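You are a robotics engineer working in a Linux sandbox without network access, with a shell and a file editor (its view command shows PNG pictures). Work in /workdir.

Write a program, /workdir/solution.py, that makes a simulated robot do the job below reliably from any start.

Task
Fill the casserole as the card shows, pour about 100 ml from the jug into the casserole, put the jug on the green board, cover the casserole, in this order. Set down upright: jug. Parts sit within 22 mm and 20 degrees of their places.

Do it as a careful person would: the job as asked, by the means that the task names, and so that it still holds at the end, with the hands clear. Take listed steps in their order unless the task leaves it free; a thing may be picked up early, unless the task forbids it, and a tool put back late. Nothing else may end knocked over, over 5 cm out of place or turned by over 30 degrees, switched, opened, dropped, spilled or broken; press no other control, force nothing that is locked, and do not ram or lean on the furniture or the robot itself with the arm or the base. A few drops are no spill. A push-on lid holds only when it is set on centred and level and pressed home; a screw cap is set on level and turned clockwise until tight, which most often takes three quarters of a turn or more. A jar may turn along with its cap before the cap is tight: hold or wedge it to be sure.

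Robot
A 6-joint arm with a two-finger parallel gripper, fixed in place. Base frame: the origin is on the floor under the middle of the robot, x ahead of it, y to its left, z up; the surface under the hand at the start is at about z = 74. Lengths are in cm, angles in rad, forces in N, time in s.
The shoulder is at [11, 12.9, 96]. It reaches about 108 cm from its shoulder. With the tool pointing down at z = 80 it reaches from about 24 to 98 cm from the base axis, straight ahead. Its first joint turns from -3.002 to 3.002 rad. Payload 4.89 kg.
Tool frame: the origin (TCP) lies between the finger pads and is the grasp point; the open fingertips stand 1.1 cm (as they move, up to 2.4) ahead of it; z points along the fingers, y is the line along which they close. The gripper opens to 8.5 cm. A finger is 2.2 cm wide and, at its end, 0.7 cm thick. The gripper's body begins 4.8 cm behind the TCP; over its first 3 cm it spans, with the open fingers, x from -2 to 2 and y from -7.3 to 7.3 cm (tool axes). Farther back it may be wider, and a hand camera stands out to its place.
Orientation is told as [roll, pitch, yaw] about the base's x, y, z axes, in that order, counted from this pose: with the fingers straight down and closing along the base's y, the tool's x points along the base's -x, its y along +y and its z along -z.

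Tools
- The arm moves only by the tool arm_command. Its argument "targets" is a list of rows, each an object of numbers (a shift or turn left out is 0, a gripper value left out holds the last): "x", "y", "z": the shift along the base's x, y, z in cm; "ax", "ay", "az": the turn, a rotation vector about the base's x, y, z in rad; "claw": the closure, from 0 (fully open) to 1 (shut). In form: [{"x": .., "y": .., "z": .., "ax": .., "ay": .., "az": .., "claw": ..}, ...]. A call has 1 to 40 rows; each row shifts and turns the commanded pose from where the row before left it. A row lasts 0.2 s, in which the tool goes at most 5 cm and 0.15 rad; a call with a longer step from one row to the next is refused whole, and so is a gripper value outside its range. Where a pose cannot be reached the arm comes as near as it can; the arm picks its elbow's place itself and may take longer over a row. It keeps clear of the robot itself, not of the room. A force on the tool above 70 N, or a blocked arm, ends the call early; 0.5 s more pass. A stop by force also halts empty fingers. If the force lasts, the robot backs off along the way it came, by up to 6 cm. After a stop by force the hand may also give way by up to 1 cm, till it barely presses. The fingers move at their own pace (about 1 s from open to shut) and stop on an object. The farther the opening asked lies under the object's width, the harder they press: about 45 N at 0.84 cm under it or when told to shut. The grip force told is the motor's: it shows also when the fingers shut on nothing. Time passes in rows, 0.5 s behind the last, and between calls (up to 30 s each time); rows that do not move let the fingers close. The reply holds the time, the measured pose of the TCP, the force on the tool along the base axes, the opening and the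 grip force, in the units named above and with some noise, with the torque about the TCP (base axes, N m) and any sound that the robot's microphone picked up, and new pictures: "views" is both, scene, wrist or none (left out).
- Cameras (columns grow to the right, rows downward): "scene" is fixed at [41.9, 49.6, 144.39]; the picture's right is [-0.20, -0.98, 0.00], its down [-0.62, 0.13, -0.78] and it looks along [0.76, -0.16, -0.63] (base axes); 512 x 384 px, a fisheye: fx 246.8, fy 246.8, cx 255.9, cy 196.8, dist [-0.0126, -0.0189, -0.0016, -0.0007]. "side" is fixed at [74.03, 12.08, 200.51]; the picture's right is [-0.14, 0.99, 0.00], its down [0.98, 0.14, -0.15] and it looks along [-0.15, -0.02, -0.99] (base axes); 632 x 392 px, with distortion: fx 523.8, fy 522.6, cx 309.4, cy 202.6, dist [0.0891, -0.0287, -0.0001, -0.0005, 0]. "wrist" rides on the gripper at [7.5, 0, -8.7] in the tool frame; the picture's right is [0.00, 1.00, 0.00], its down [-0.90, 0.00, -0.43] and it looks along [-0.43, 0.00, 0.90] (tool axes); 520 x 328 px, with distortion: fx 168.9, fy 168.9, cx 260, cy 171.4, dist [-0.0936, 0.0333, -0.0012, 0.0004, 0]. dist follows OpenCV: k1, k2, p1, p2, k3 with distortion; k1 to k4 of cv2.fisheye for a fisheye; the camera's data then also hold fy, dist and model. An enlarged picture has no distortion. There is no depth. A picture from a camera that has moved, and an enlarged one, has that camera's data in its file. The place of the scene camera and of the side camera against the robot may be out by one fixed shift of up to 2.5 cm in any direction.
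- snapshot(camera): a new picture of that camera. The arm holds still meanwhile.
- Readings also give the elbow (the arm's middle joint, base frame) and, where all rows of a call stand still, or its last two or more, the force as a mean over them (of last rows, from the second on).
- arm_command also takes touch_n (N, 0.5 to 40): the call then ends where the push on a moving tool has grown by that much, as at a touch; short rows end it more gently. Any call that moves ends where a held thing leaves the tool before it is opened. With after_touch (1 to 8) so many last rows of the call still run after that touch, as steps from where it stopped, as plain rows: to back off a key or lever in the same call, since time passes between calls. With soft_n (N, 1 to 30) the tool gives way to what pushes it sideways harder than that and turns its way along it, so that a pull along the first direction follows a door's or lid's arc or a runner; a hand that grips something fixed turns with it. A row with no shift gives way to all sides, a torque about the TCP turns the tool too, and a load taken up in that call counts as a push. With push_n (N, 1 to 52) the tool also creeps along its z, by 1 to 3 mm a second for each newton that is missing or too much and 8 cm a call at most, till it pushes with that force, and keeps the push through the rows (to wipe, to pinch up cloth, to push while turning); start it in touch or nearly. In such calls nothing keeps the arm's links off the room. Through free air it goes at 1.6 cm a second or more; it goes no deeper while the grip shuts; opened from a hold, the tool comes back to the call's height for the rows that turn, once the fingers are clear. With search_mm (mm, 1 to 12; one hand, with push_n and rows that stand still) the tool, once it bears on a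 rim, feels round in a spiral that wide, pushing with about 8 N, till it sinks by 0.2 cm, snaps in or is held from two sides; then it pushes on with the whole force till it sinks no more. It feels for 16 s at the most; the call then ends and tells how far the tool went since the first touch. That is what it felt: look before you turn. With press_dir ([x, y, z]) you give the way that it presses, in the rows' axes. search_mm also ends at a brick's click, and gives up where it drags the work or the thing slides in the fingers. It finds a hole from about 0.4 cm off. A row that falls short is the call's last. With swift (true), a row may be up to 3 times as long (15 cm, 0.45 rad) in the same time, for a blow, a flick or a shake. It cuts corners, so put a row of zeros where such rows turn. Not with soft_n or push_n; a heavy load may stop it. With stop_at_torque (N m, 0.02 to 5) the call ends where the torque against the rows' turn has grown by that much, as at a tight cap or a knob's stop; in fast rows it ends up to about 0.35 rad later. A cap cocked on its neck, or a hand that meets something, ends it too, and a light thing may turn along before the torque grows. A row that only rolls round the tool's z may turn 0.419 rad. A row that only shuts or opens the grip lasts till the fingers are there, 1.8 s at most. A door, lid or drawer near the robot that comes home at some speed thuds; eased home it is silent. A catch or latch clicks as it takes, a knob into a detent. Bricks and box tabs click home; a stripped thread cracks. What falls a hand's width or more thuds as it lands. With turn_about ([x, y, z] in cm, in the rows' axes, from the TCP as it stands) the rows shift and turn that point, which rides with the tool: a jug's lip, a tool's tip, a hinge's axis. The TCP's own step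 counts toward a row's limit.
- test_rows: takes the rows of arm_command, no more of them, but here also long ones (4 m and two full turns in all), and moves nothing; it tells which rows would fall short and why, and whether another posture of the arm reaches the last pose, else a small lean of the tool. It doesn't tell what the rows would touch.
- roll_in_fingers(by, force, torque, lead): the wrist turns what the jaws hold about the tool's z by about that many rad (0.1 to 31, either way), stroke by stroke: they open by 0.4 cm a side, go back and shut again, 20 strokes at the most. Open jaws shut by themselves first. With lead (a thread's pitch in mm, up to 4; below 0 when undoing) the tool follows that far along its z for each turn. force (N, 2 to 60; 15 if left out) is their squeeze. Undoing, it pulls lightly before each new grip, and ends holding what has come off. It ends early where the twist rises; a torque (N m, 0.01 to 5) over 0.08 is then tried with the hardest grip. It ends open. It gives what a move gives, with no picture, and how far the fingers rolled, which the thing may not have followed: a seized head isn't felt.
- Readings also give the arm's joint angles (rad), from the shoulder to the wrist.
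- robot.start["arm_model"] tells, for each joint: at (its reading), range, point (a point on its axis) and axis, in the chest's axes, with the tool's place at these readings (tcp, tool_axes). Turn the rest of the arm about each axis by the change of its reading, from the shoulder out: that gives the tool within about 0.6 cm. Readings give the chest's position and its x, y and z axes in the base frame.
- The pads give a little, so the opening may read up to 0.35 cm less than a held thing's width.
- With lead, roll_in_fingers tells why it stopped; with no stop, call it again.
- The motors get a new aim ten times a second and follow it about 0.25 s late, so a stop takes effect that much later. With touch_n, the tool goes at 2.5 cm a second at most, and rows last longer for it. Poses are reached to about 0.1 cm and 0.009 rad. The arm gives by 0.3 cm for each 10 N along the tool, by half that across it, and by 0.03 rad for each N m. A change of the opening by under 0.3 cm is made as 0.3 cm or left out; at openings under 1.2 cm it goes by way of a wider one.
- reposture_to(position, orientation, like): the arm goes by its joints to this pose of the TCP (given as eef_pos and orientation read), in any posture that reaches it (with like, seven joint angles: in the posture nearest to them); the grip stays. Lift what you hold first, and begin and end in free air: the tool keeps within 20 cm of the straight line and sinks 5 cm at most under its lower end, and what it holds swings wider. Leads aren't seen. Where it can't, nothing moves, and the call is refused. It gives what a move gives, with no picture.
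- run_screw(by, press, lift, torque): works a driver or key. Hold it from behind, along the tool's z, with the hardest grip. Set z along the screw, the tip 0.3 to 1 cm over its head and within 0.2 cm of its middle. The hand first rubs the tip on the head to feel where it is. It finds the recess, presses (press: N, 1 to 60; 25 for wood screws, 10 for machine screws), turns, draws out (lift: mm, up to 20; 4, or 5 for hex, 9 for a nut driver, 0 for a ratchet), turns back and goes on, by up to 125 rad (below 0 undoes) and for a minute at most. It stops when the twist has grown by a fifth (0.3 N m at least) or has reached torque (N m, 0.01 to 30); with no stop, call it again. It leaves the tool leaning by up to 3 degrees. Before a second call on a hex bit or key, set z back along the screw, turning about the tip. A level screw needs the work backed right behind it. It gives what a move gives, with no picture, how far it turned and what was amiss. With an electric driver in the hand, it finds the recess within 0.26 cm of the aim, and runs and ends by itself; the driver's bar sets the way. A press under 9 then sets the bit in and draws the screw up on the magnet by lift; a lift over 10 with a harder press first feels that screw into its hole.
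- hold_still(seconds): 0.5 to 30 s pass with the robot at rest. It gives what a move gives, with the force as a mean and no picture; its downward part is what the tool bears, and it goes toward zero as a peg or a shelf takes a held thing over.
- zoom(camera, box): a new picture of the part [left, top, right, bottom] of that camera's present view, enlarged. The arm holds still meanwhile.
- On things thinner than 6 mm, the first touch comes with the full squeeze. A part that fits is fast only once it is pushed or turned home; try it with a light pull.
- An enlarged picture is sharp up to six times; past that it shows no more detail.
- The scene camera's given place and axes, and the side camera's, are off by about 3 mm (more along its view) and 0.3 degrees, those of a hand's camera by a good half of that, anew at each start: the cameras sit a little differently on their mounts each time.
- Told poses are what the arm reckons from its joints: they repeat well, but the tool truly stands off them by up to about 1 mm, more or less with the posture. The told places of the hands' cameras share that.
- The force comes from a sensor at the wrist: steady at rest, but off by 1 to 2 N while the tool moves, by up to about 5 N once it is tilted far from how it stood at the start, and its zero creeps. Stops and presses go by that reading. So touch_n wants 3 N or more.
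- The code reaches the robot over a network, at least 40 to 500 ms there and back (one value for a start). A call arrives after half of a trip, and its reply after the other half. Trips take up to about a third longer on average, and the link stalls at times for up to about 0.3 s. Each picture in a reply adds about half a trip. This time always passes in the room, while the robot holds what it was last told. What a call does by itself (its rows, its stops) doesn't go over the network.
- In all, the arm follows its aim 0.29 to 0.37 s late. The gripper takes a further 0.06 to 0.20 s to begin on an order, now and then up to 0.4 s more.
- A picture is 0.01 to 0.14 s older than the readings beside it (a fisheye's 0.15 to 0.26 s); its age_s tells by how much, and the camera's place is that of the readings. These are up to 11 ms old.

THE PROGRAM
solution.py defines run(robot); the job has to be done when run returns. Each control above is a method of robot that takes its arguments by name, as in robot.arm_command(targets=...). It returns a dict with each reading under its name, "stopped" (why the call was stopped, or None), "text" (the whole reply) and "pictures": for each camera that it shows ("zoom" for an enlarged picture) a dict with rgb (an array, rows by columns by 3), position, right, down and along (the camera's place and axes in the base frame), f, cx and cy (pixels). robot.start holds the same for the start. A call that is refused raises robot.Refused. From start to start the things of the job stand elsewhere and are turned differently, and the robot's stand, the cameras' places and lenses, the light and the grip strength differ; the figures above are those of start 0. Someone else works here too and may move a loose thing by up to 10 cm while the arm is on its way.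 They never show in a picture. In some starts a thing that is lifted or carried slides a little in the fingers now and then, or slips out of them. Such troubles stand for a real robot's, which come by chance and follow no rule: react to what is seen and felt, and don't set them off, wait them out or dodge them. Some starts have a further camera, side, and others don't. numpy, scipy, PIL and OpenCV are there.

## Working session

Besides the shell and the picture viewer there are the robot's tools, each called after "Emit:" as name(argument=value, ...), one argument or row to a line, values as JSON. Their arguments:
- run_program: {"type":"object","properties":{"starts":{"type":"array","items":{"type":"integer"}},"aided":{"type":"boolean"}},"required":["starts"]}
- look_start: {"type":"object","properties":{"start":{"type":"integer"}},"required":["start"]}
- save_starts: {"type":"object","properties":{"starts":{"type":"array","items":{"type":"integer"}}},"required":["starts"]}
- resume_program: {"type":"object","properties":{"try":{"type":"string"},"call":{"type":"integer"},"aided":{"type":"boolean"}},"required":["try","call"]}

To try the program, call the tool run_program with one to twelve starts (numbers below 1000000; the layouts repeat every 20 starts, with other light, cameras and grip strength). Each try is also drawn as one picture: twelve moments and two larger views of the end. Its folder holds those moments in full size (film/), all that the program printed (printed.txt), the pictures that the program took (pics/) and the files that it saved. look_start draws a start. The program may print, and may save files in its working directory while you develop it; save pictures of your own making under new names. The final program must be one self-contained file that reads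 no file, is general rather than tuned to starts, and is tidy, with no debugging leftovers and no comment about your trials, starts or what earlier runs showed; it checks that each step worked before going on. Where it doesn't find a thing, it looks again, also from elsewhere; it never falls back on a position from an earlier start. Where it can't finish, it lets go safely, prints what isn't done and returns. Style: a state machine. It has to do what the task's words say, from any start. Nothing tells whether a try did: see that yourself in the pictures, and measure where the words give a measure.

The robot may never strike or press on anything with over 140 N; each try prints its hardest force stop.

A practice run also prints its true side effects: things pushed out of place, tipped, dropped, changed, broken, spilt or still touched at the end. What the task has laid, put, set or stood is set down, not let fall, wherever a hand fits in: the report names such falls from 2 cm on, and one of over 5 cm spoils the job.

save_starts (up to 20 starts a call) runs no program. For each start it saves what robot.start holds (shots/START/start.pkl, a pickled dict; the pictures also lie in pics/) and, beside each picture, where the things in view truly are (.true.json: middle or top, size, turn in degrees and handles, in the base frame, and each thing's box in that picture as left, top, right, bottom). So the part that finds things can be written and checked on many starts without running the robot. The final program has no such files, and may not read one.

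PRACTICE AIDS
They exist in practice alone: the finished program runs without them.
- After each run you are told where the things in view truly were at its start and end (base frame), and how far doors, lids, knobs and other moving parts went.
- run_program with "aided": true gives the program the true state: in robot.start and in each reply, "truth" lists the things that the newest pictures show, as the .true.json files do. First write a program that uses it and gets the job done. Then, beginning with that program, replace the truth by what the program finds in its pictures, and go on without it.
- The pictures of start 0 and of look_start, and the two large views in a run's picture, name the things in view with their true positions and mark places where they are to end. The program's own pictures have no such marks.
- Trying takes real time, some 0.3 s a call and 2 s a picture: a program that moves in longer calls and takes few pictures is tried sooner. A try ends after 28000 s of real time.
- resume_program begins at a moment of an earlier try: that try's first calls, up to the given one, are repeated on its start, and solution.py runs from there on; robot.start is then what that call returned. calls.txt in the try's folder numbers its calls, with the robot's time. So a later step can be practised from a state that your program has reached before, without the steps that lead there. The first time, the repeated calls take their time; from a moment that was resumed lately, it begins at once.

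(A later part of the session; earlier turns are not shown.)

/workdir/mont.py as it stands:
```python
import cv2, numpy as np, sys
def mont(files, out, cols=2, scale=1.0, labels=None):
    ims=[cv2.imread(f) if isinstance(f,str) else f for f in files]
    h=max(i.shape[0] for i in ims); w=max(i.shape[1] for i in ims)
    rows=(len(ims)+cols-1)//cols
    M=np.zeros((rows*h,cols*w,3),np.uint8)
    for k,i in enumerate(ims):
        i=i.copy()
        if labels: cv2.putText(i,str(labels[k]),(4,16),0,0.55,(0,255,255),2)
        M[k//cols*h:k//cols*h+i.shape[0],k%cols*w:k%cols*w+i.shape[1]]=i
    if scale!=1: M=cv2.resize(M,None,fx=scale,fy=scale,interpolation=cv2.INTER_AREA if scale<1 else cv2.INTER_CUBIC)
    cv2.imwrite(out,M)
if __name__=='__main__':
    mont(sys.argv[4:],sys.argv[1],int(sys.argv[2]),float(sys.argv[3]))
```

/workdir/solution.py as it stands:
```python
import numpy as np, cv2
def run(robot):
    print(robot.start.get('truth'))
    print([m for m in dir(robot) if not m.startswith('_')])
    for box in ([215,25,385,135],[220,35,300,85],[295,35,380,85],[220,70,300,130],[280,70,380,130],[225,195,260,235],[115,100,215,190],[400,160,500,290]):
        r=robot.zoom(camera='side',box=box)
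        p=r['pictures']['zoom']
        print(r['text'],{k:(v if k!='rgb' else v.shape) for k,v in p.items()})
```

View /workdir/v/a.png

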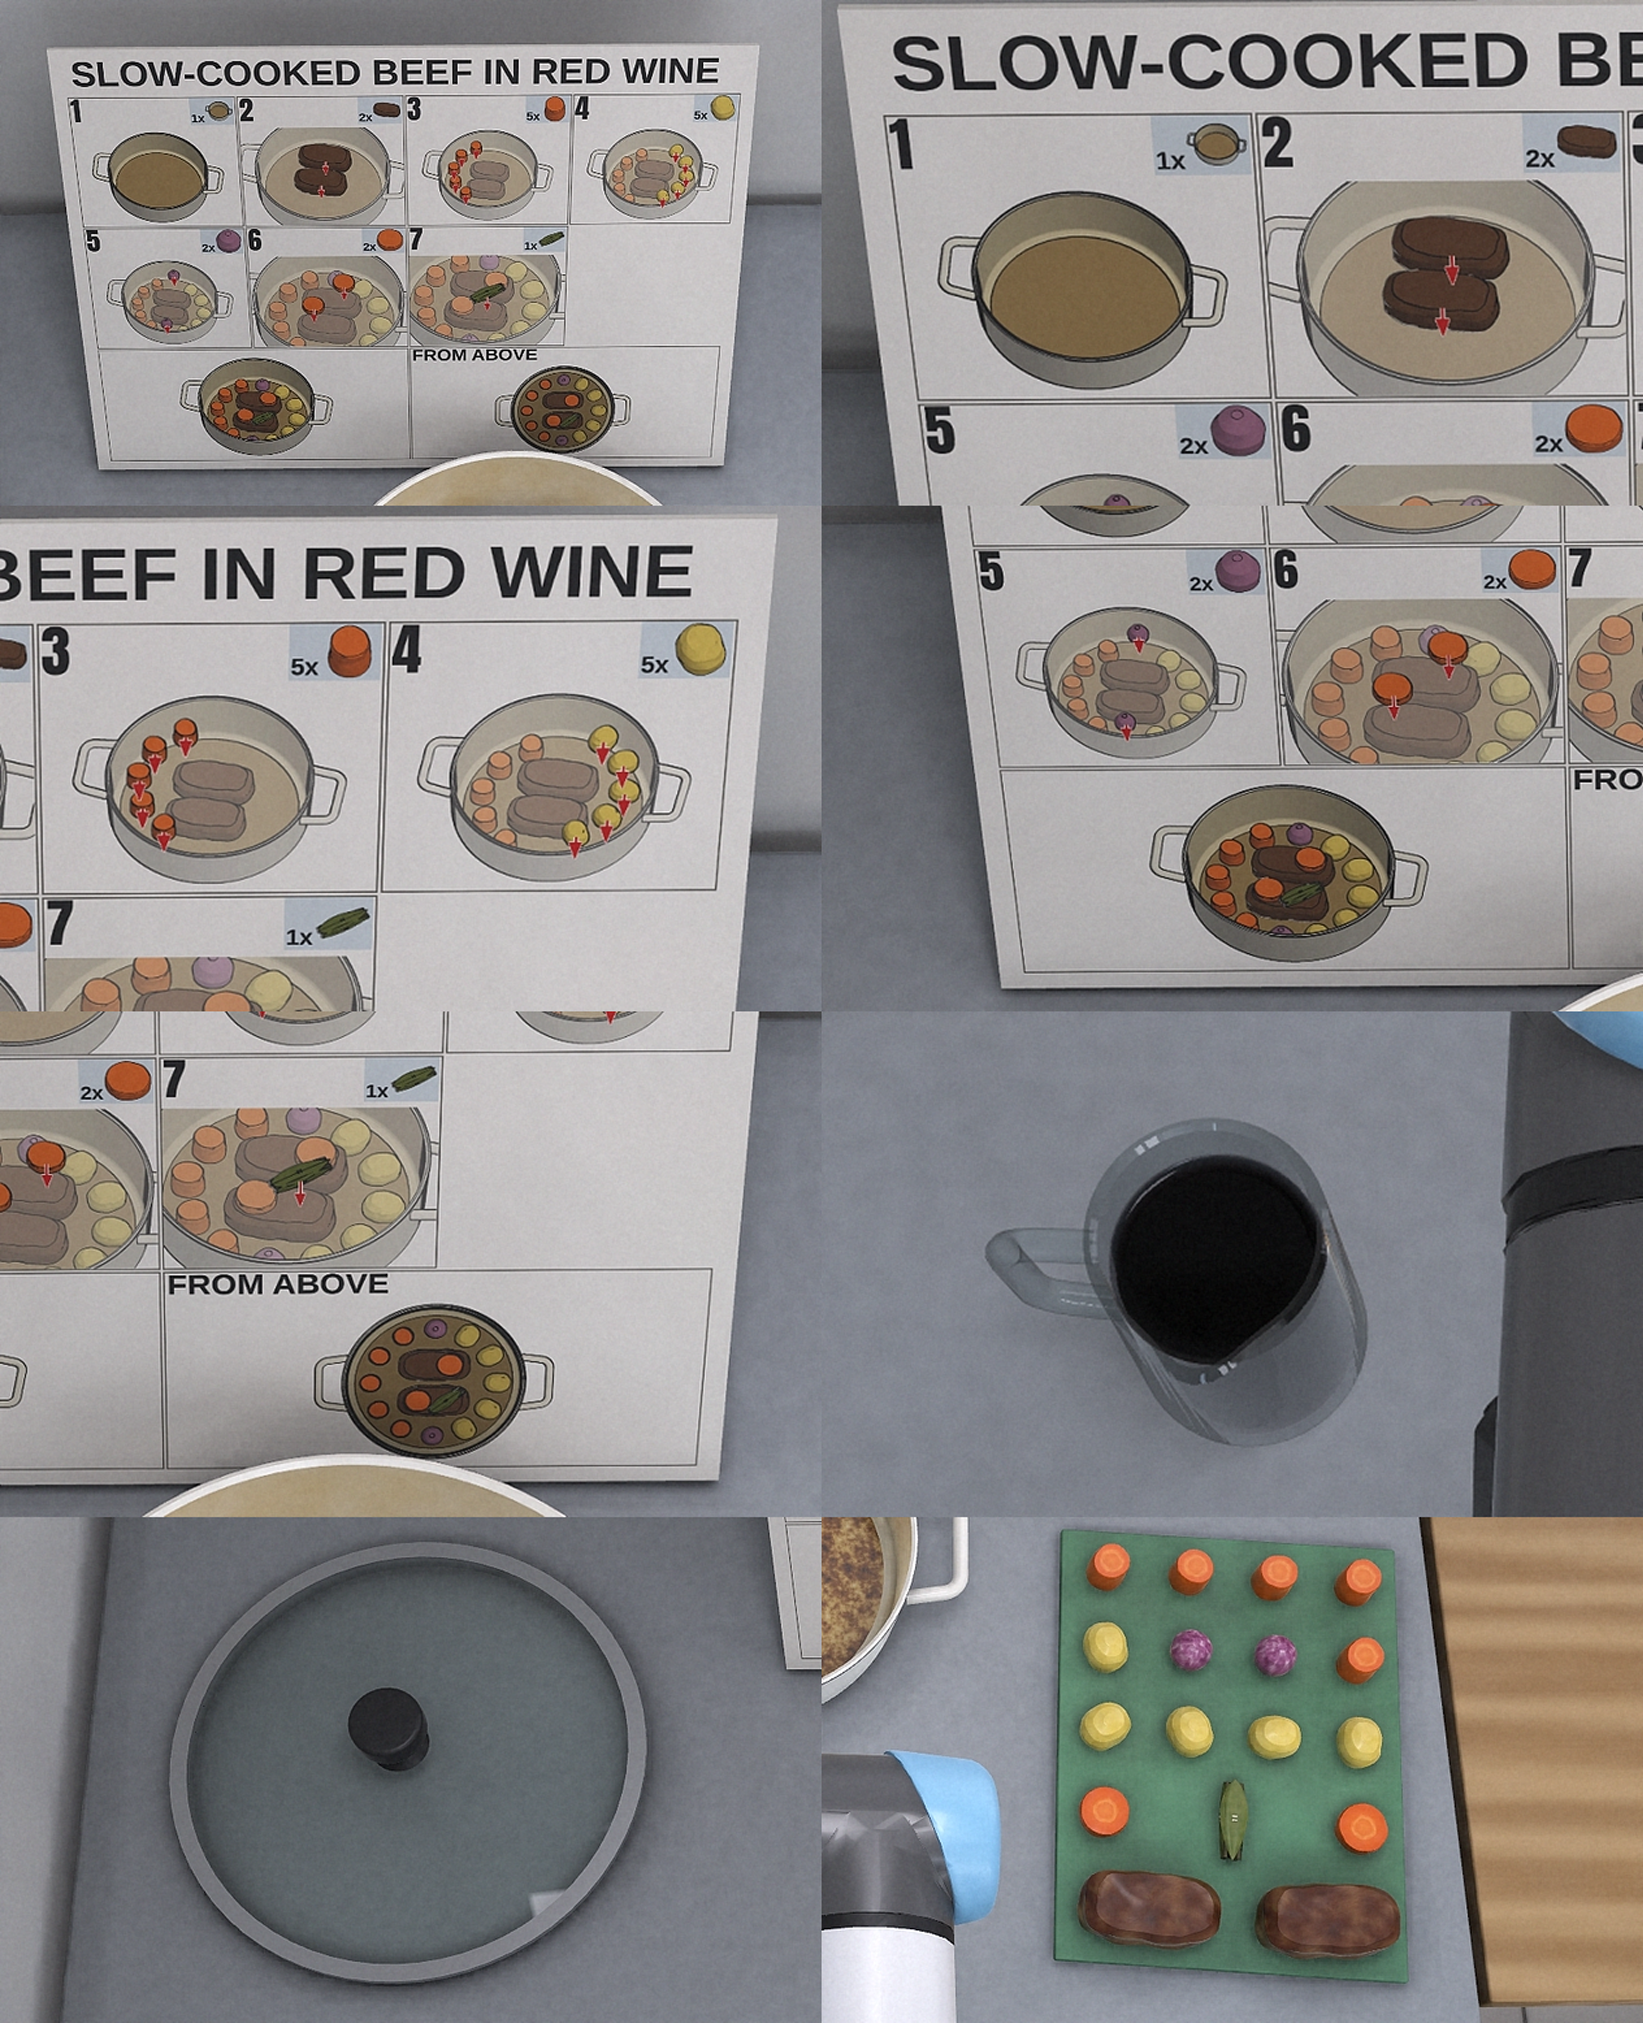

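View /workdir/runs/002_start4/film.png

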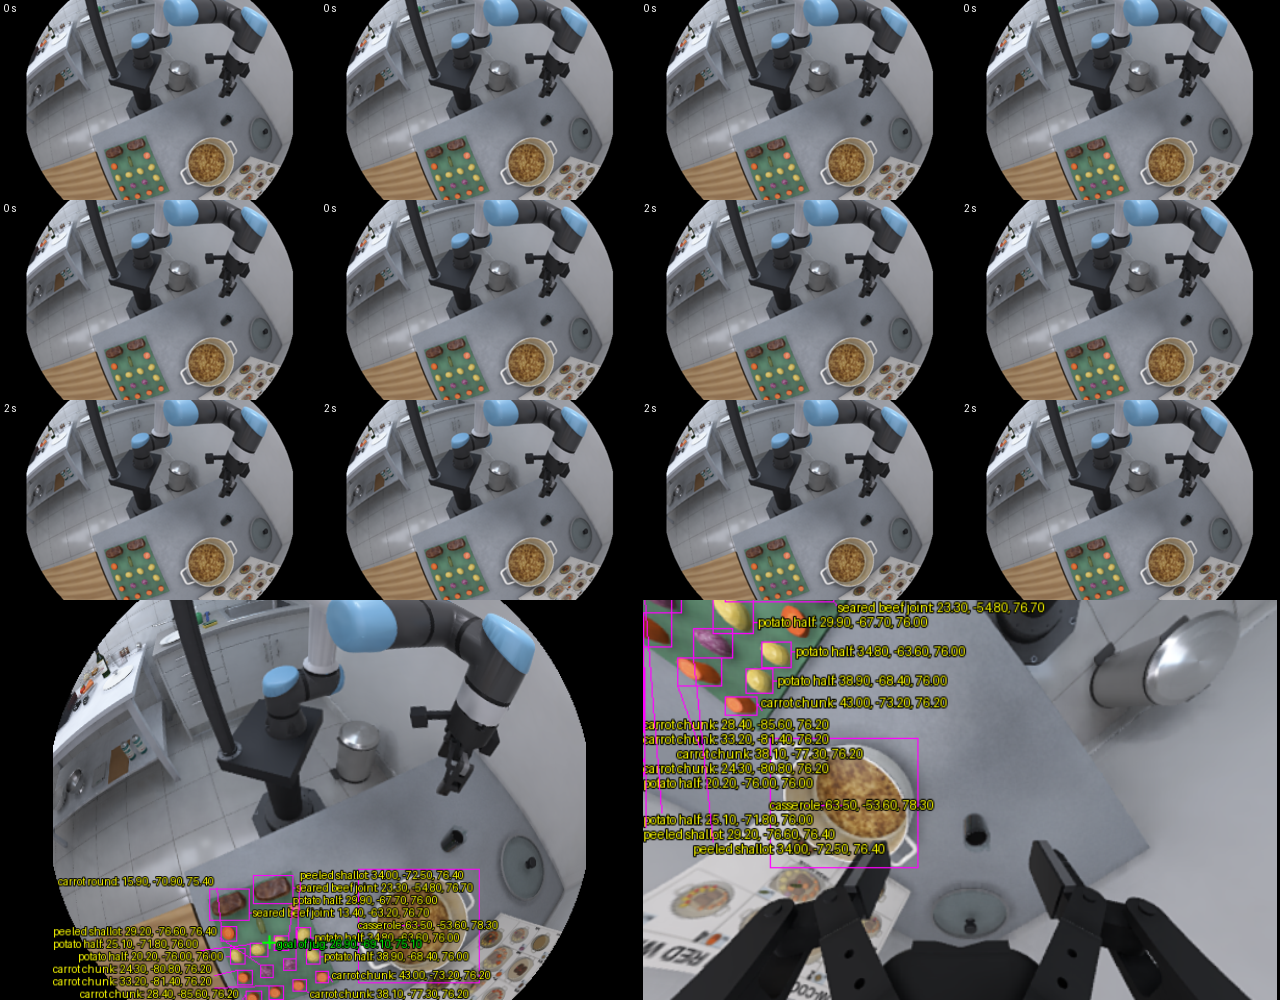

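```bash
cd /workdir; mkdir -p dev; cat > dev/base.py <<'E'
import numpy as np, cv2, time, pickle, os
from scipy.spatial.transform import Rotation as Rot
R0=np.diag([-1.,1.,-1.])
def Rz(a): return Rot.from_rotvec([0,0,a]).as_matrix()
def Ry(a): return Rot.from_rotvec([0,a,0]).as_matrix()
def Rx(a): return Rot.from_rotvec([a,0,0]).as_matrix()
def down(yaw,pitch=0.): return Rz(yaw)@Ry(pitch)@R0
class Arm:
    def __init__(s,robot):
        s.r=robot; s.take(robot.start); s.claw=0.
    def take(s,r):
        if 'eef_pos' in r:
            s.last=r; s.p=np.array(r['eef_pos']); s.R=Rot.from_euler('xyz',r['orientation']).as_matrix()@R0
        return r
    def go(s,p,R=None,step=4.5,turn=0.14,claw=None,still=1,**kw):
        R=s.R if R is None else R
        d=np.array(p,float)-s.p; w=Rot.from_matrix(R@s.R.T).as_rotvec()
        n=max(1,int(np.ceil(max(np.linalg.norm(d)/step,np.linalg.norm(w)/turn))))
        row=dict(zip(('x','y','z','ax','ay','az'),map(float,np.r_[d,w]/n)))
        if claw is not None: row['claw']=claw
        rows=[row]*n+[{'x':0.}]*still
        while rows:
            r=s.take(s.r.arm_command(targets=rows[:40],**kw)); rows=rows[40:]
            if r['stopped']: print('STOP',r['stopped']); break
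        return r
    def grip(s,c,n=2,**kw):
        return s.take(s.r.arm_command(targets=[{'claw':c}]+[{'x':0.}]*n,**kw))
    def zoom(s,box,cam='wrist'):
        r=s.r.zoom(camera=cam,box=[float(b) for b in box]); s.truth=r.get('truth'); return r['pictures']['zoom']
    def snap(s,cam='wrist'):
        r=s.r.snapshot(camera=cam); s.truth=r.get('truth'); return r['pictures'][cam]
def project(c,P):
    P=np.asarray(P,float); d=P-np.asarray(c['position'])
    x,y,z=d@np.asarray(c['right']),d@np.asarray(c['down']),d@np.asarray(c['along'])
    k=c.get('dist')
    if k is not None and c.get('model')=='fisheye':
        r=np.hypot(x,y); th=np.arctan2(r,z); t=th*(1+k[0]*th**2+k[1]*th**4+k[2]*th**6+k[3]*th**8)/np.maximum(r,1e-9); x,y=x*t,y*t
    else:
        x,y=x/z,y/z
        if k is not None:
            r2=x*x+y*y; g=1+k[0]*r2+k[1]*r2**2+k[4]*r2**3
            x,y=x*g+2*k[2]*x*y+k[3]*(r2+2*x*x),y*g+k[2]*(r2+2*y*y)+2*k[3]*x*y
    return np.stack([c['cx']+c['f']*x,c['cy']+c.get('fy',c['f'])*y],-1)
E
cat > dev/e1.py <<'E'
def run(robot):
    a=Arm(robot); print(os.getcwd(), os.cpu_count())
    def zat(P,half):
        c=a.snap(); u=project(c,P); z=a.zoom([u[0]-half,u[1]-half*.63,u[0]+half,u[1]+half*.63]); print(P,[t['name'] for t in a.truth or []])
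    r=a.go([66,12,108],down(0)); print(r['text'])
    zat([69,12.6,78],130)
    r=a.go([75,8,104],down(0,-0.45)); print(r['text'])
    zat([90,5,78],45)
    zat([95,12,88],170)
    r=a.go([80,5,96],down(0,-0.45)); print(r['text'])
    zat([90,5,78],60)
    r=a.go([52,30,104],down(0)); print(r['text'])
    zat([53,31,80],60)
    r=a.go([64,52,104],down(0)); print(r['text'])
    zat([64,52,76],110)
    r=a.go([38,30,92],down(0,-0.8)); print(r['text'])
    zat([53,31,80],70)
    r=a.go([50,20,110],down(0)); print(r['text'])
    r=a.go([76,-31,104],down(0)); print(r['text'])
    zat([76,-31,76],130)
    for i in range(6):
        r=robot.hold_still(seconds=2); print(r['text'].replace('\n',' | '))
    for c in [0.2,0.4,0.5,0.6,0.7,0.8,0.9,1.0]:
        r=a.grip(c,views='wrist'); print(c,r['t'],r['grip_width'],r['gripper_force'])
    print(robot.test_rows(targets=[{'x':40}]))
E
cat dev/base.py dev/e1.py > solution.py
```

```text
(no output)
```

Emit:
run_program(
  starts=[0],
  aided=true,
)

```text
start 0: the program ran to its end; ended at 69 s after 39 calls; force stops 0; side effects: none; picture: runs/003_start0/film.png
truly, at the start (base frame, cm): casserole middle [69.1, 12.6, 78.3], turned -93.0 degrees; seared beef joint middle [66.6, -20.4, 76.7], turned 19.0 degrees; seared beef joint middle [79.1, -16.9, 76.7], turned 13.0 degrees; carrot chunk middle [70.8, -46.9, 76.2], turned 73.0 degrees; carrot chunk middle [76.9, -45.2, 76.2], turned 19.0 degrees; carrot chunk middle [83.1, -43.5, 76.2], turned 159.0 degrees; carrot chunk middle [89.2, -41.8, 76.2], turned 68.0 degrees; carrot chunk middle [69.1, -40.9, 76.2], turned 61.0 degrees; potato half middle [67.4, -34.8, 76.0], turned 107.0 degrees; potato half middle [73.5, -33.1, 76.0], turned -163.0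 degrees; potato half middle [79.7, -31.4, 76.0], turned 131.0 degrees; potato half middle [85.9, -29.6, 76.0], turned 52.0 degrees; potato half middle [87.6, -35.7, 76.0], turned 122.0 degrees; peeled shallot middle [75.2, -39.1, 76.4], turned 22.0 degrees; peeled shallot middle [81.4, -37.4, 76.4], turned 103.0 degrees; carrot round middle [65.6, -28.3, 75.4], turned 129.0 degrees
truly, at the end (base frame, cm): casserole middle [69.1, 12.6, 78.3], turned -93.0 degrees; seared beef joint middle [66.6, -20.4, 76.7], turned 19.0 degrees; seared beef joint middle [79.1, -16.9, 76.7], turned 13.0 degrees; carrot chunk middle [70.8, -46.9, 76.2], turned 73.0 degrees; carrot chunk middle [76.9, -45.2, 76.2], turned 19.0 degrees; carrot chunk middle [83.1, -43.5, 76.2], turned 159.0 degrees; carrot chunk middle [89.2, -41.8, 76.2], turned 68.0 degrees; carrot chunk middle [69.1, -40.9, 76.2], turned 61.0 degrees; potato half middle [67.4, -34.8, 76.0], turned 107.0 degrees; potato half middle [73.5, -33.1, 76.0], turned -163.0 degrees; potato half middle [79.7, -31.4, 76.0], turned 131.0 degrees; potato half middle [85.9, -29.6, 76.0], turned 52.0 degrees; potato half middle [87.6, -35.7, 76.0], turned 122.0 degrees; peeled shallot middle [75.2, -39.1, 76.4], turned 22.0 degrees; peeled shallot middle [81.4, -37.4, 76.4], turned 103.0 degrees; carrot round middle [65.6, -28.3, 75.4], turned 129.0 degrees
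fall short: row 1 (row 1: joint 3 at its end (1 is at the shoulder); short by 29.6 cm and 0.0 rad; no clear posture reaches the last pose from here)', 'would fall short': 'row 1 (row 1: joint 3 at its end (1 is at the shoulder); short by 29.6 cm and 0.0 rad; no clear posture reaches the last pose from here)', 'truth': [{'name': 'casserole', 'centre': [69.1, 12.6, 78.3], 'size': [34.4, 26.0, 8.5], 'yaw': -93.0, 'tilt': 0, 'foot_top_z': [74.0, 82.5]}, {'name': 'seared beef joint', 'centre': [66.6, -20.4, 76.7], 'size': [10.0, 5.0, 3.8], 'yaw': 19.0, 'tilt': 0, 'foot_top_z': [74.8, 78.6]}, {'name': 'seared beef joint', 'centre': [79.1, -16.9, 76.7], 'size': [10.0, 5.0, 3.8], 'yaw': 13.0, 'tilt': 0, 'foot_top_z': [74.8, 78.6]}, {'name': 'carrot chunk', 'centre': [70.8, -46.9, 76.2], 'size': [3.0, 2.9, 2.8], 'yaw': 73.0, 'tilt': 0, 'foot_top_z': [74.8, 77.6]}, {'name': 'carrot chunk', 'centre': [76.9, -45.2, 76.2], 'size': [3.0, 2.9, 2.8], 'yaw': 19.0, 'tilt': 0, 'foot_top_z': [74.8, 77.6]}, {'name': 'carrot chunk', 'centre': [83.1, -43.5, 76.2], 'size': [3.0, 2.9, 2.8], 'yaw': 159.0, 'tilt': 0, 'foot_top_z': [74.8, 77.6]}, {'name': 'carrot chunk', 'centre': [89.2, -41.8, 76.2], 'size': [3.0, 2.9, 2.8], 'yaw': 68.0, 'tilt': 0, 'foot_top_z': [74.8, 77.6]}, {'name': 'carrot chunk', 'centre': [69.1, -40.9, 76.2], 'size': [3.0, 2.9, 2.8], 'yaw': 61.0, 'tilt': 0, 'foot_top_z': [74.8, 77.6]}, {'name': 'potato half', 'centre': [67.4, -34.8, 76.0], 'size': [3.8, 3.2, 2.5], 'yaw': 107.0, 'tilt': 0, 'foot_top_z': [74.8, 77.3]}, {'name': 'potato half', 'centre': [73.5, -33.1, 76.0], 'size': [3.8, 3.2, 2.5], 'yaw': -163.0, 'tilt': 0, 'foot_top_z': [74.8, 77.3]}, {'name': 'potato half', 'centre': [79.7, -31.4, 76.0], 'size': [3.8, 3.2, 2.5], 'yaw': 131.0, 'tilt': 0, 'foot_top_z': [74.8, 77.3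]}, {'name': 'potato half', 'centre': [85.9, -29.6, 76.0], 'size': [3.8, 3.2, 2.5], 'yaw': 52.0, 'tilt': 0, 'foot_top_z': [74.8, 77.3]}, {'name': 'potato half', 'centre': [87.6, -35.7, 76.0], 'size': [3.8, 3.2, 2.5], 'yaw': 122.0, 'tilt': 0, 'foot_top_z': [74.8, 77.3]}, {'name': 'peeled shallot', 'centre': [75.2, -39.1, 76.4], 'size': [3.1, 3.1, 3.3], 'yaw': 22.0, 'tilt': 0, 'foot_top_z': [74.8, 78.1]}, {'name': 'peeled shallot', 'centre': [81.4, -37.4, 76.4], 'size': [3.1, 3.1, 3.3], 'yaw': 103.0, 'tilt': 0, 'foot_top_z': [74.8, 78.1]}, {'name': 'carrot round', 'centre': [65.6, -28.3, 75.4], 'size': [3.7, 3.6, 1.2], 'yaw': 129.0, 'tilt': 0, 'foot_top_z': [74.8, 76.0]}], 'pictures': {}}
```

```bash
cd /workdir; cut -c1-400 runs/003_start0/printed.txt | grep -v -e chest -e elbow| head -90; ls runs/003_start0/pics | grep png | tr '\n' ' '; python3 -c "
from mont import *
import glob
f=sorted(glob.glob('runs/003_start0/pics/*.png'))[3:19]
mont(f,'v/a.png',4,1.0)"
```

```text
/workdir/runs/003_start0 2
t: 2.1
eef_pos: [65.97, 11.99, 107.94]
orientation: [0.0, 0.002, 0.002]
ft_force: [-0.2, -0.2, -0.3]
moment: [0.03, -0.03, 0.01]
grip_width: 8.52
gripper_force: 0.0
joint angles: [-0.024, 0.258, 0.0, 1.44, 1.696, 1.571, -0.026]
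joints allow a turn about the tool's z of: [2.967, -2.967]
[69, 12.6, 78] ['casserole', 'seared beef joint', 'seared beef joint', 'carrot chunk', 'carrot chunk', 'carrot chunk', 'carrot chunk', 'carrot chunk', 'potato half', 'potato half', 'potato half', 'potato half', 'potato half', 'peeled shallot', 'peeled shallot', 'carrot round']
t: 5.7
eef_pos: [75.07, 8.02, 104.11]
orientation: [0.002, -0.447, 0.0]
ft_force: [-0.3, -0.1, -0.1]
moment: [0.03, -0.03, 0.03]
grip_width: 8.52
gripper_force: 0.1
joint angles: [-0.093, 0.297, 0.0, 1.669, 2.409, 1.529, -0.084]
joints allow a turn about the tool's z of: [3.142, -2.967]
[90, 5, 78] ['casserole', 'seared beef joint', 'seared beef joint', 'carrot chunk', 'carrot chunk', 'carrot chunk', 'carrot chunk', 'carrot chunk', 'potato half', 'potato half', 'potato half', 'potato half', 'potato half', 'peeled shallot', 'peeled shallot', 'carrot round']
[95, 12, 88] ['casserole', 'seared beef joint', 'seared beef joint', 'carrot chunk', 'carrot chunk', 'carrot chunk', 'carrot chunk', 'carrot chunk', 'potato half', 'potato half', 'potato half', 'potato half', 'potato half', 'peeled shallot', 'peeled shallot', 'carrot round']
t: 10.6
eef_pos: [79.99, 4.95, 95.95]
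orientation: [-0.002, -0.454, 0.0]
ft_force: [-0.7, -0.4, -0.1]
moment: [0.07, -0.07, 0.05]
grip_width: 8.52
gripper_force: 0.1
joint angles: [-0.134, 0.48, 0.0, 1.637, 2.567, 1.513, -0.12]
joints allow a turn about the tool's z of: [3.142, -2.793]
[90, 5, 78] ['casserole', 'seared beef joint', 'seared beef joint', 'carrot chunk', 'carrot chunk', 'carrot chunk', 'carrot chunk', 'carrot chunk', 'potato half', 'potato half', 'potato half', 'potato half', 'potato half', 'peeled shallot', 'peeled shallot', 'carrot round']
t: 15.2
eef_pos: [51.99, 29.97, 104.0]
orientation: [-0.002, -0.001, -0.003]
ft_force: [0.1, -0.1, -0.1]
moment: [0.03, 0.01, 0.0]
grip_width: 8.52
gripper_force: 0.0
joint angles: [0.332, 0.126, 0.0, 1.702, 1.827, 1.574, 0.335]
joints allow a turn about the tool's z of: [2.618, -3.316]
[53, 31, 80] ['casserole', 'seared beef joint', 'seared beef joint', 'carrot chunk', 'carrot chunk', 'carrot chunk', 'carrot chunk', 'carrot chunk', 'potato half', 'potato half', 'potato half', 'potato half', 'potato half', 'peeled shallot', 'peeled shallot', 'carrot round']
t: 19.1
eef_pos: [63.97, 52.04, 103.93]
orientation: [-0.004, 0.0, -0.003]
ft_force: [-0.2, -0.2, -0.4]
moment: [0.03, -0.04, 0.01]
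grip_width: 8.52
gripper_force: 0.0
joint angles: [0.559, 0.707, 0.0, 0.867, 1.573, 1.573, 0.562]
joints allow a turn about the tool's z of: [2.443, -3.491]
[64, 52, 76] ['casserole', 'seared beef joint', 'seared beef joint', 'carrot chunk', 'carrot chunk', 'carrot chunk', 'carrot chunk', 'carrot chunk', 'potato half', 'potato half', 'potato half', 'potato half', 'potato half', 'peeled shallot', 'peeled shallot', 'carrot round']
t: 23.9
eef_pos: [37.93, 29.88, 92.06]
orientation: [0.005, -0.798, 0.007]
ft_force: [-0.2, -0.8, 0.1]
moment: [0.14, 0.04, 0.1]
grip_width: 8.52
gripper_force: 0.0
joint angles: [0.695, 0.131, 0.0, 2.567, 3.368, 2.039, 0.52]
joints allow a turn about the tool's z of: [2.443, -3.491]
[53, 31, 80] ['casserole', 'seared beef joint', 'seared beef joint', 'carrot chunk', 'carrot chunk', 'carrot chunk', 'carrot chunk', 'carrot chunk', 'potato half', 'potato half', 'potato half', 'potato half', 'potato half', 'peeled shallot', 'peeled shallot', 'carrot round']
t: 27.9
eef_pos: [50.03, 20.05, 110.01]
orientation: [-0.002, 0.0, 0.0]
ft_force: [0.0, -0.3, -0.5]
moment: [0.03, 0.0, 0.0]
grip_width: 8.52
gripper_force: 0.0
joint angles: [0.147, -0.058, 0.0, 1.737, 1.677, 1.573, 0.147]
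joints allow a turn about the tool's z of: [2.793, -3.142]
t: 31.9
eef_pos: [76.06, -31.03, 103.92]
orientation: [-0.002, 0.002, 0.0]
ft_force: [-0.7, 0.3, -0.4]
moment: [-0.04, -0.1, 0.0]
grip_width: 8.52
gripper_force: 0.1
joint angles: [-0.592, 0.667, 0.0, 0.935, 1.602, 1.573, -0.593]
joints allow a turn about the tool's z of: [3.665, -2.443]
[76, -31, 76] ['casserole', 'seared beef joint', 'seared beef joint', 'carrot chunk', 'carrot chunk', 'carrot chunk', 'carrot chunk', 'carrot chunk', 'potato half', 'potato half', 'potato half', 'potato half', 'potato half', 'peeled shallot', 'peeled shallot', 'carrot round']
0.2 53.5 6.84 0.1
0.4 55.7 5.12 0.0
0.5 57.8 4.24 0.0
0.6 60.0 3.45 0.1
0.7 62.1 2.52 0.0
0.8 64.2 1.72 0.0
0.9 66.3 0.85 0.1
1.0 68.4 0.0 36.3
{'stopped': None, 'text': 'would fall short: row 1 (row 1: joint 3 at its end (1 is at the shoulder); short by 29.6 cm and 0.0 rad; no clear posture reaches the last pose from here)', 'would fall short': 'row 1 (row 1: joint 3 at its end (1 is at the shoulder); short by 29.6 cm and 0.0 rad; no clear posture reaches the last pose from here)', 'truth': [{'name': 'casserole', 'centre': [69.1, 12.6, 7
000_scene.png 000_side.png 000_wrist.png 002_wrist.png 003_zoom.png 006_wrist.png 007_zoom.png 008_wrist.png 009_zoom.png 011_wrist.png 013_zoom.png 015_wrist.png 016_zoom.png 019_wrist.png 020_zoom.png 023_wrist.png 024_zoom.png 028_wrist.png 029_zoom.png 039_wrist.png 040_wrist.png 041_wrist.png 043_wrist.png 044_wrist.png 045_wrist.png 047_wrist.png 048_wrist.png 
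```

View /workdir/v/a.png

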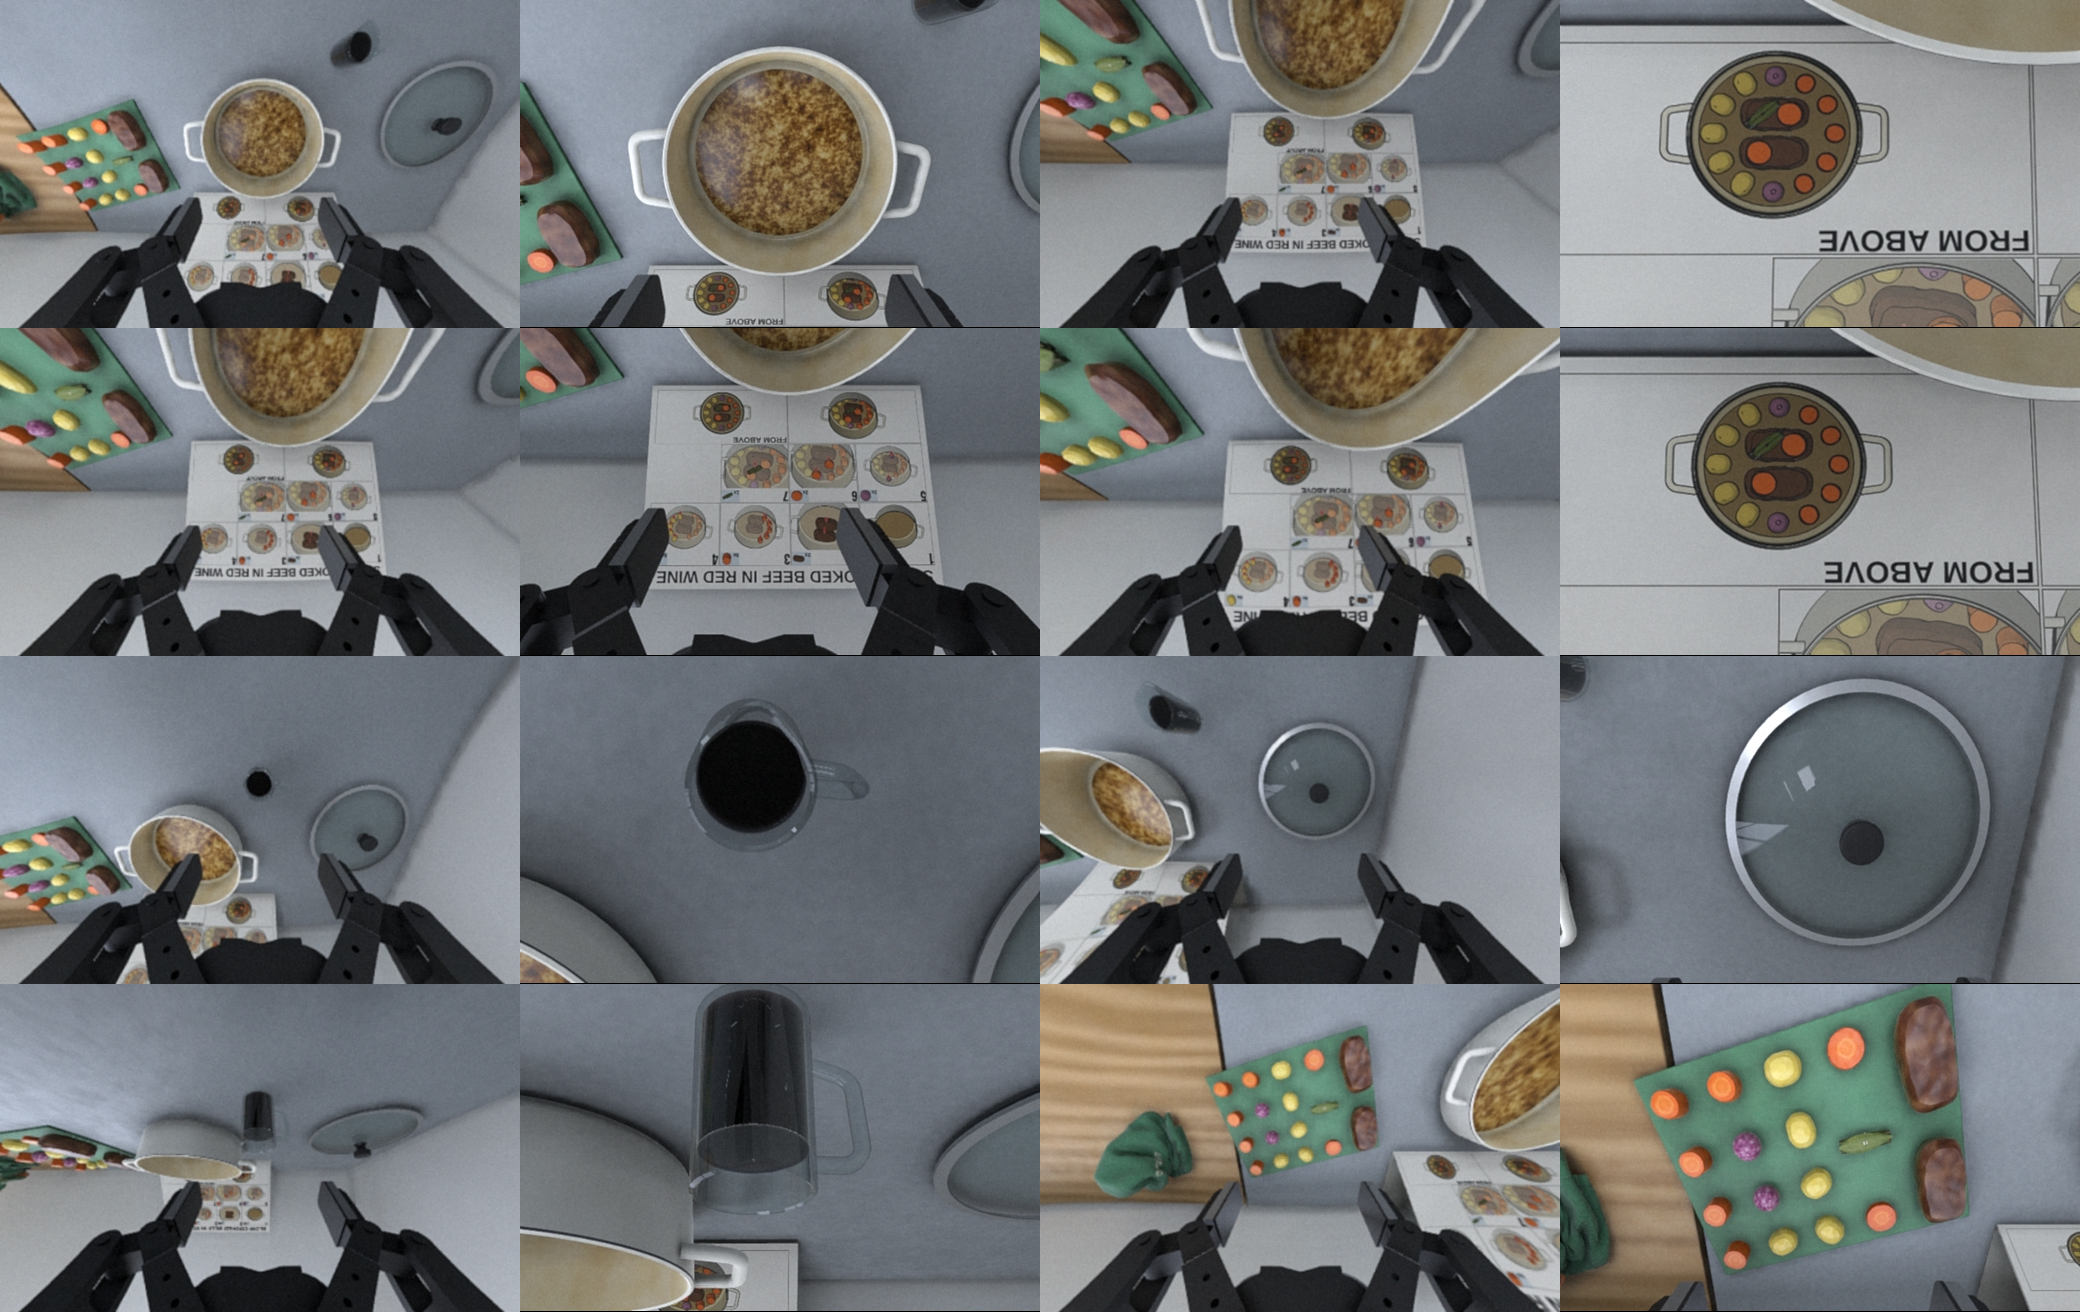

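```bash
cd /workdir; python3 -c "
from mont import *
d='runs/003_start0/pics/'
a=cv2.imread(d+'013_zoom.png')[40:240,90:350]; b=cv2.imread(d+'007_zoom.png')[35:235,85:345]
a=cv2.rotate(a,cv2.ROTATE_180);b=cv2.rotate(b,cv2.ROTATE_180)
def g(x): return np.clip(x.astype(float)*1.5,0,255).astype(np.uint8)
c=cv2.imread(d+'016_zoom.png')[20:220,130:390]; e=cv2.imread(d+'024_zoom.png')[0:240,130:390]
mont([g(a),g(b),g(c),g(e)],'v/a.png',2,3.5)"
```

```text
(no output)
```

View /workdir/v/a.png

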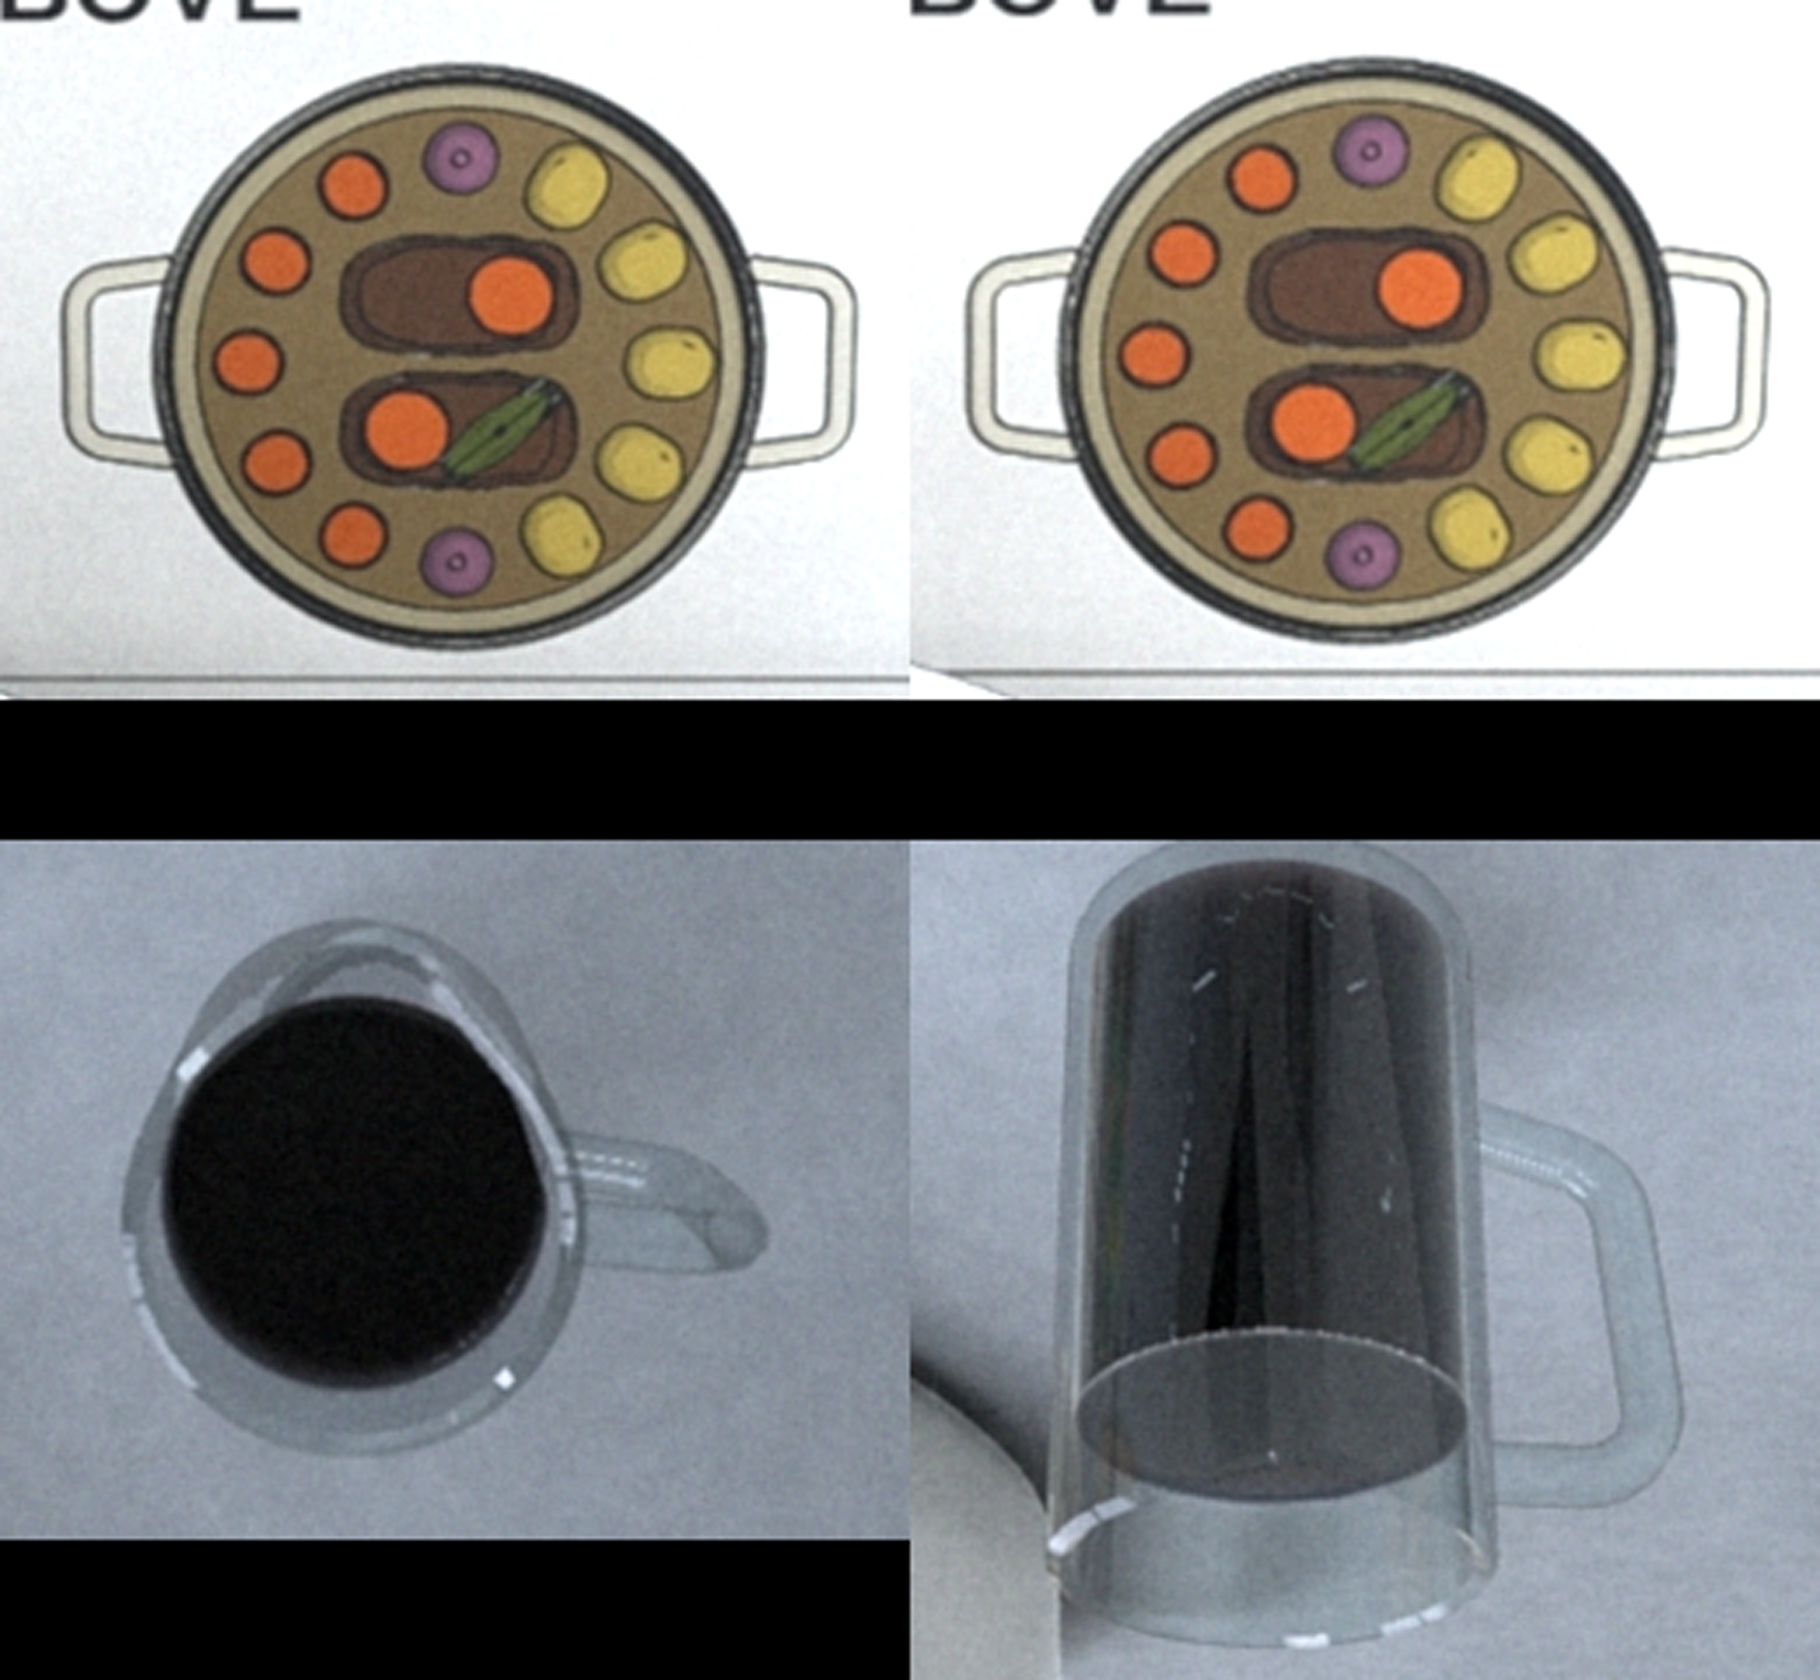

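```bash
cd /workdir; cat > dev/e2.py <<'E'
def run(robot):
    a=Arm(robot); T=robot.start['truth']
    T={(t['name'],tuple(t['centre'])):t for t in T}
    data={}
    az0=np.arctan2(a.p[1],a.p[0])
    azs=[-0.95,-0.25,0.45]
    if az0>-0.25: azs=azs[::-1]
    for i,az in enumerate(azs):
        r=a.go([62*np.cos(az),62*np.sin(az),120],down(az),views='wrist'); data['survey%d'%i]=r['pictures']['wrist']
        for t in r['truth']: T[(t['name'],tuple(t['centre']))]=t
    cam=r['pictures']['wrist']; off=a.R.T@(cam['position']-a.p); ax=a.R.T@np.array([cam['right'],cam['down'],cam['along']]).T
    print(off,ax)
    def zat(P,half):
        c=dict(cam); c['position']=a.p+a.R@off; c['right'],c['down'],c['along']=(a.R@ax).T
        u=project(c,P); return a.zoom([u[0]-half,u[1]-half*.63,u[0]+half,u[1]+half*.63])
    pot=[t for t in T.values() if t['name']=='casserole'][0]
    c=np.array(pot['centre']); y=np.radians(pot['yaw']+90); f=np.array([np.cos(y),np.sin(y),0]); l=np.array([-f[1],f[0],0])
    a.go(np.r_[c[:2],106]+0*f,down(y)); data['pot']=zat(c,140)
    a.go(np.r_[c[:2],104]+6*f-4*l,down(y,-0.45)); data['card']=zat(c+21*f-8*l,62)
    b=np.mean([t['centre'] for t in T.values() if t['name']!='casserole'],0); y=np.arctan2(b[1],b[0]); f=np.array([np.cos(y),np.sin(y),0])
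    a.go([a.p[0]-8*f[0],a.p[1]-8*f[1],110],down(y))
    a.go(np.r_[b[:2],106]+2*f,down(y)); data['board']=zat(b,140)
    data['truth']=list(T.values())
    pickle.dump(data,open('data.pkl','wb'))
E
cat dev/base.py dev/e2.py > solution.py
```

```text
(no output)
```

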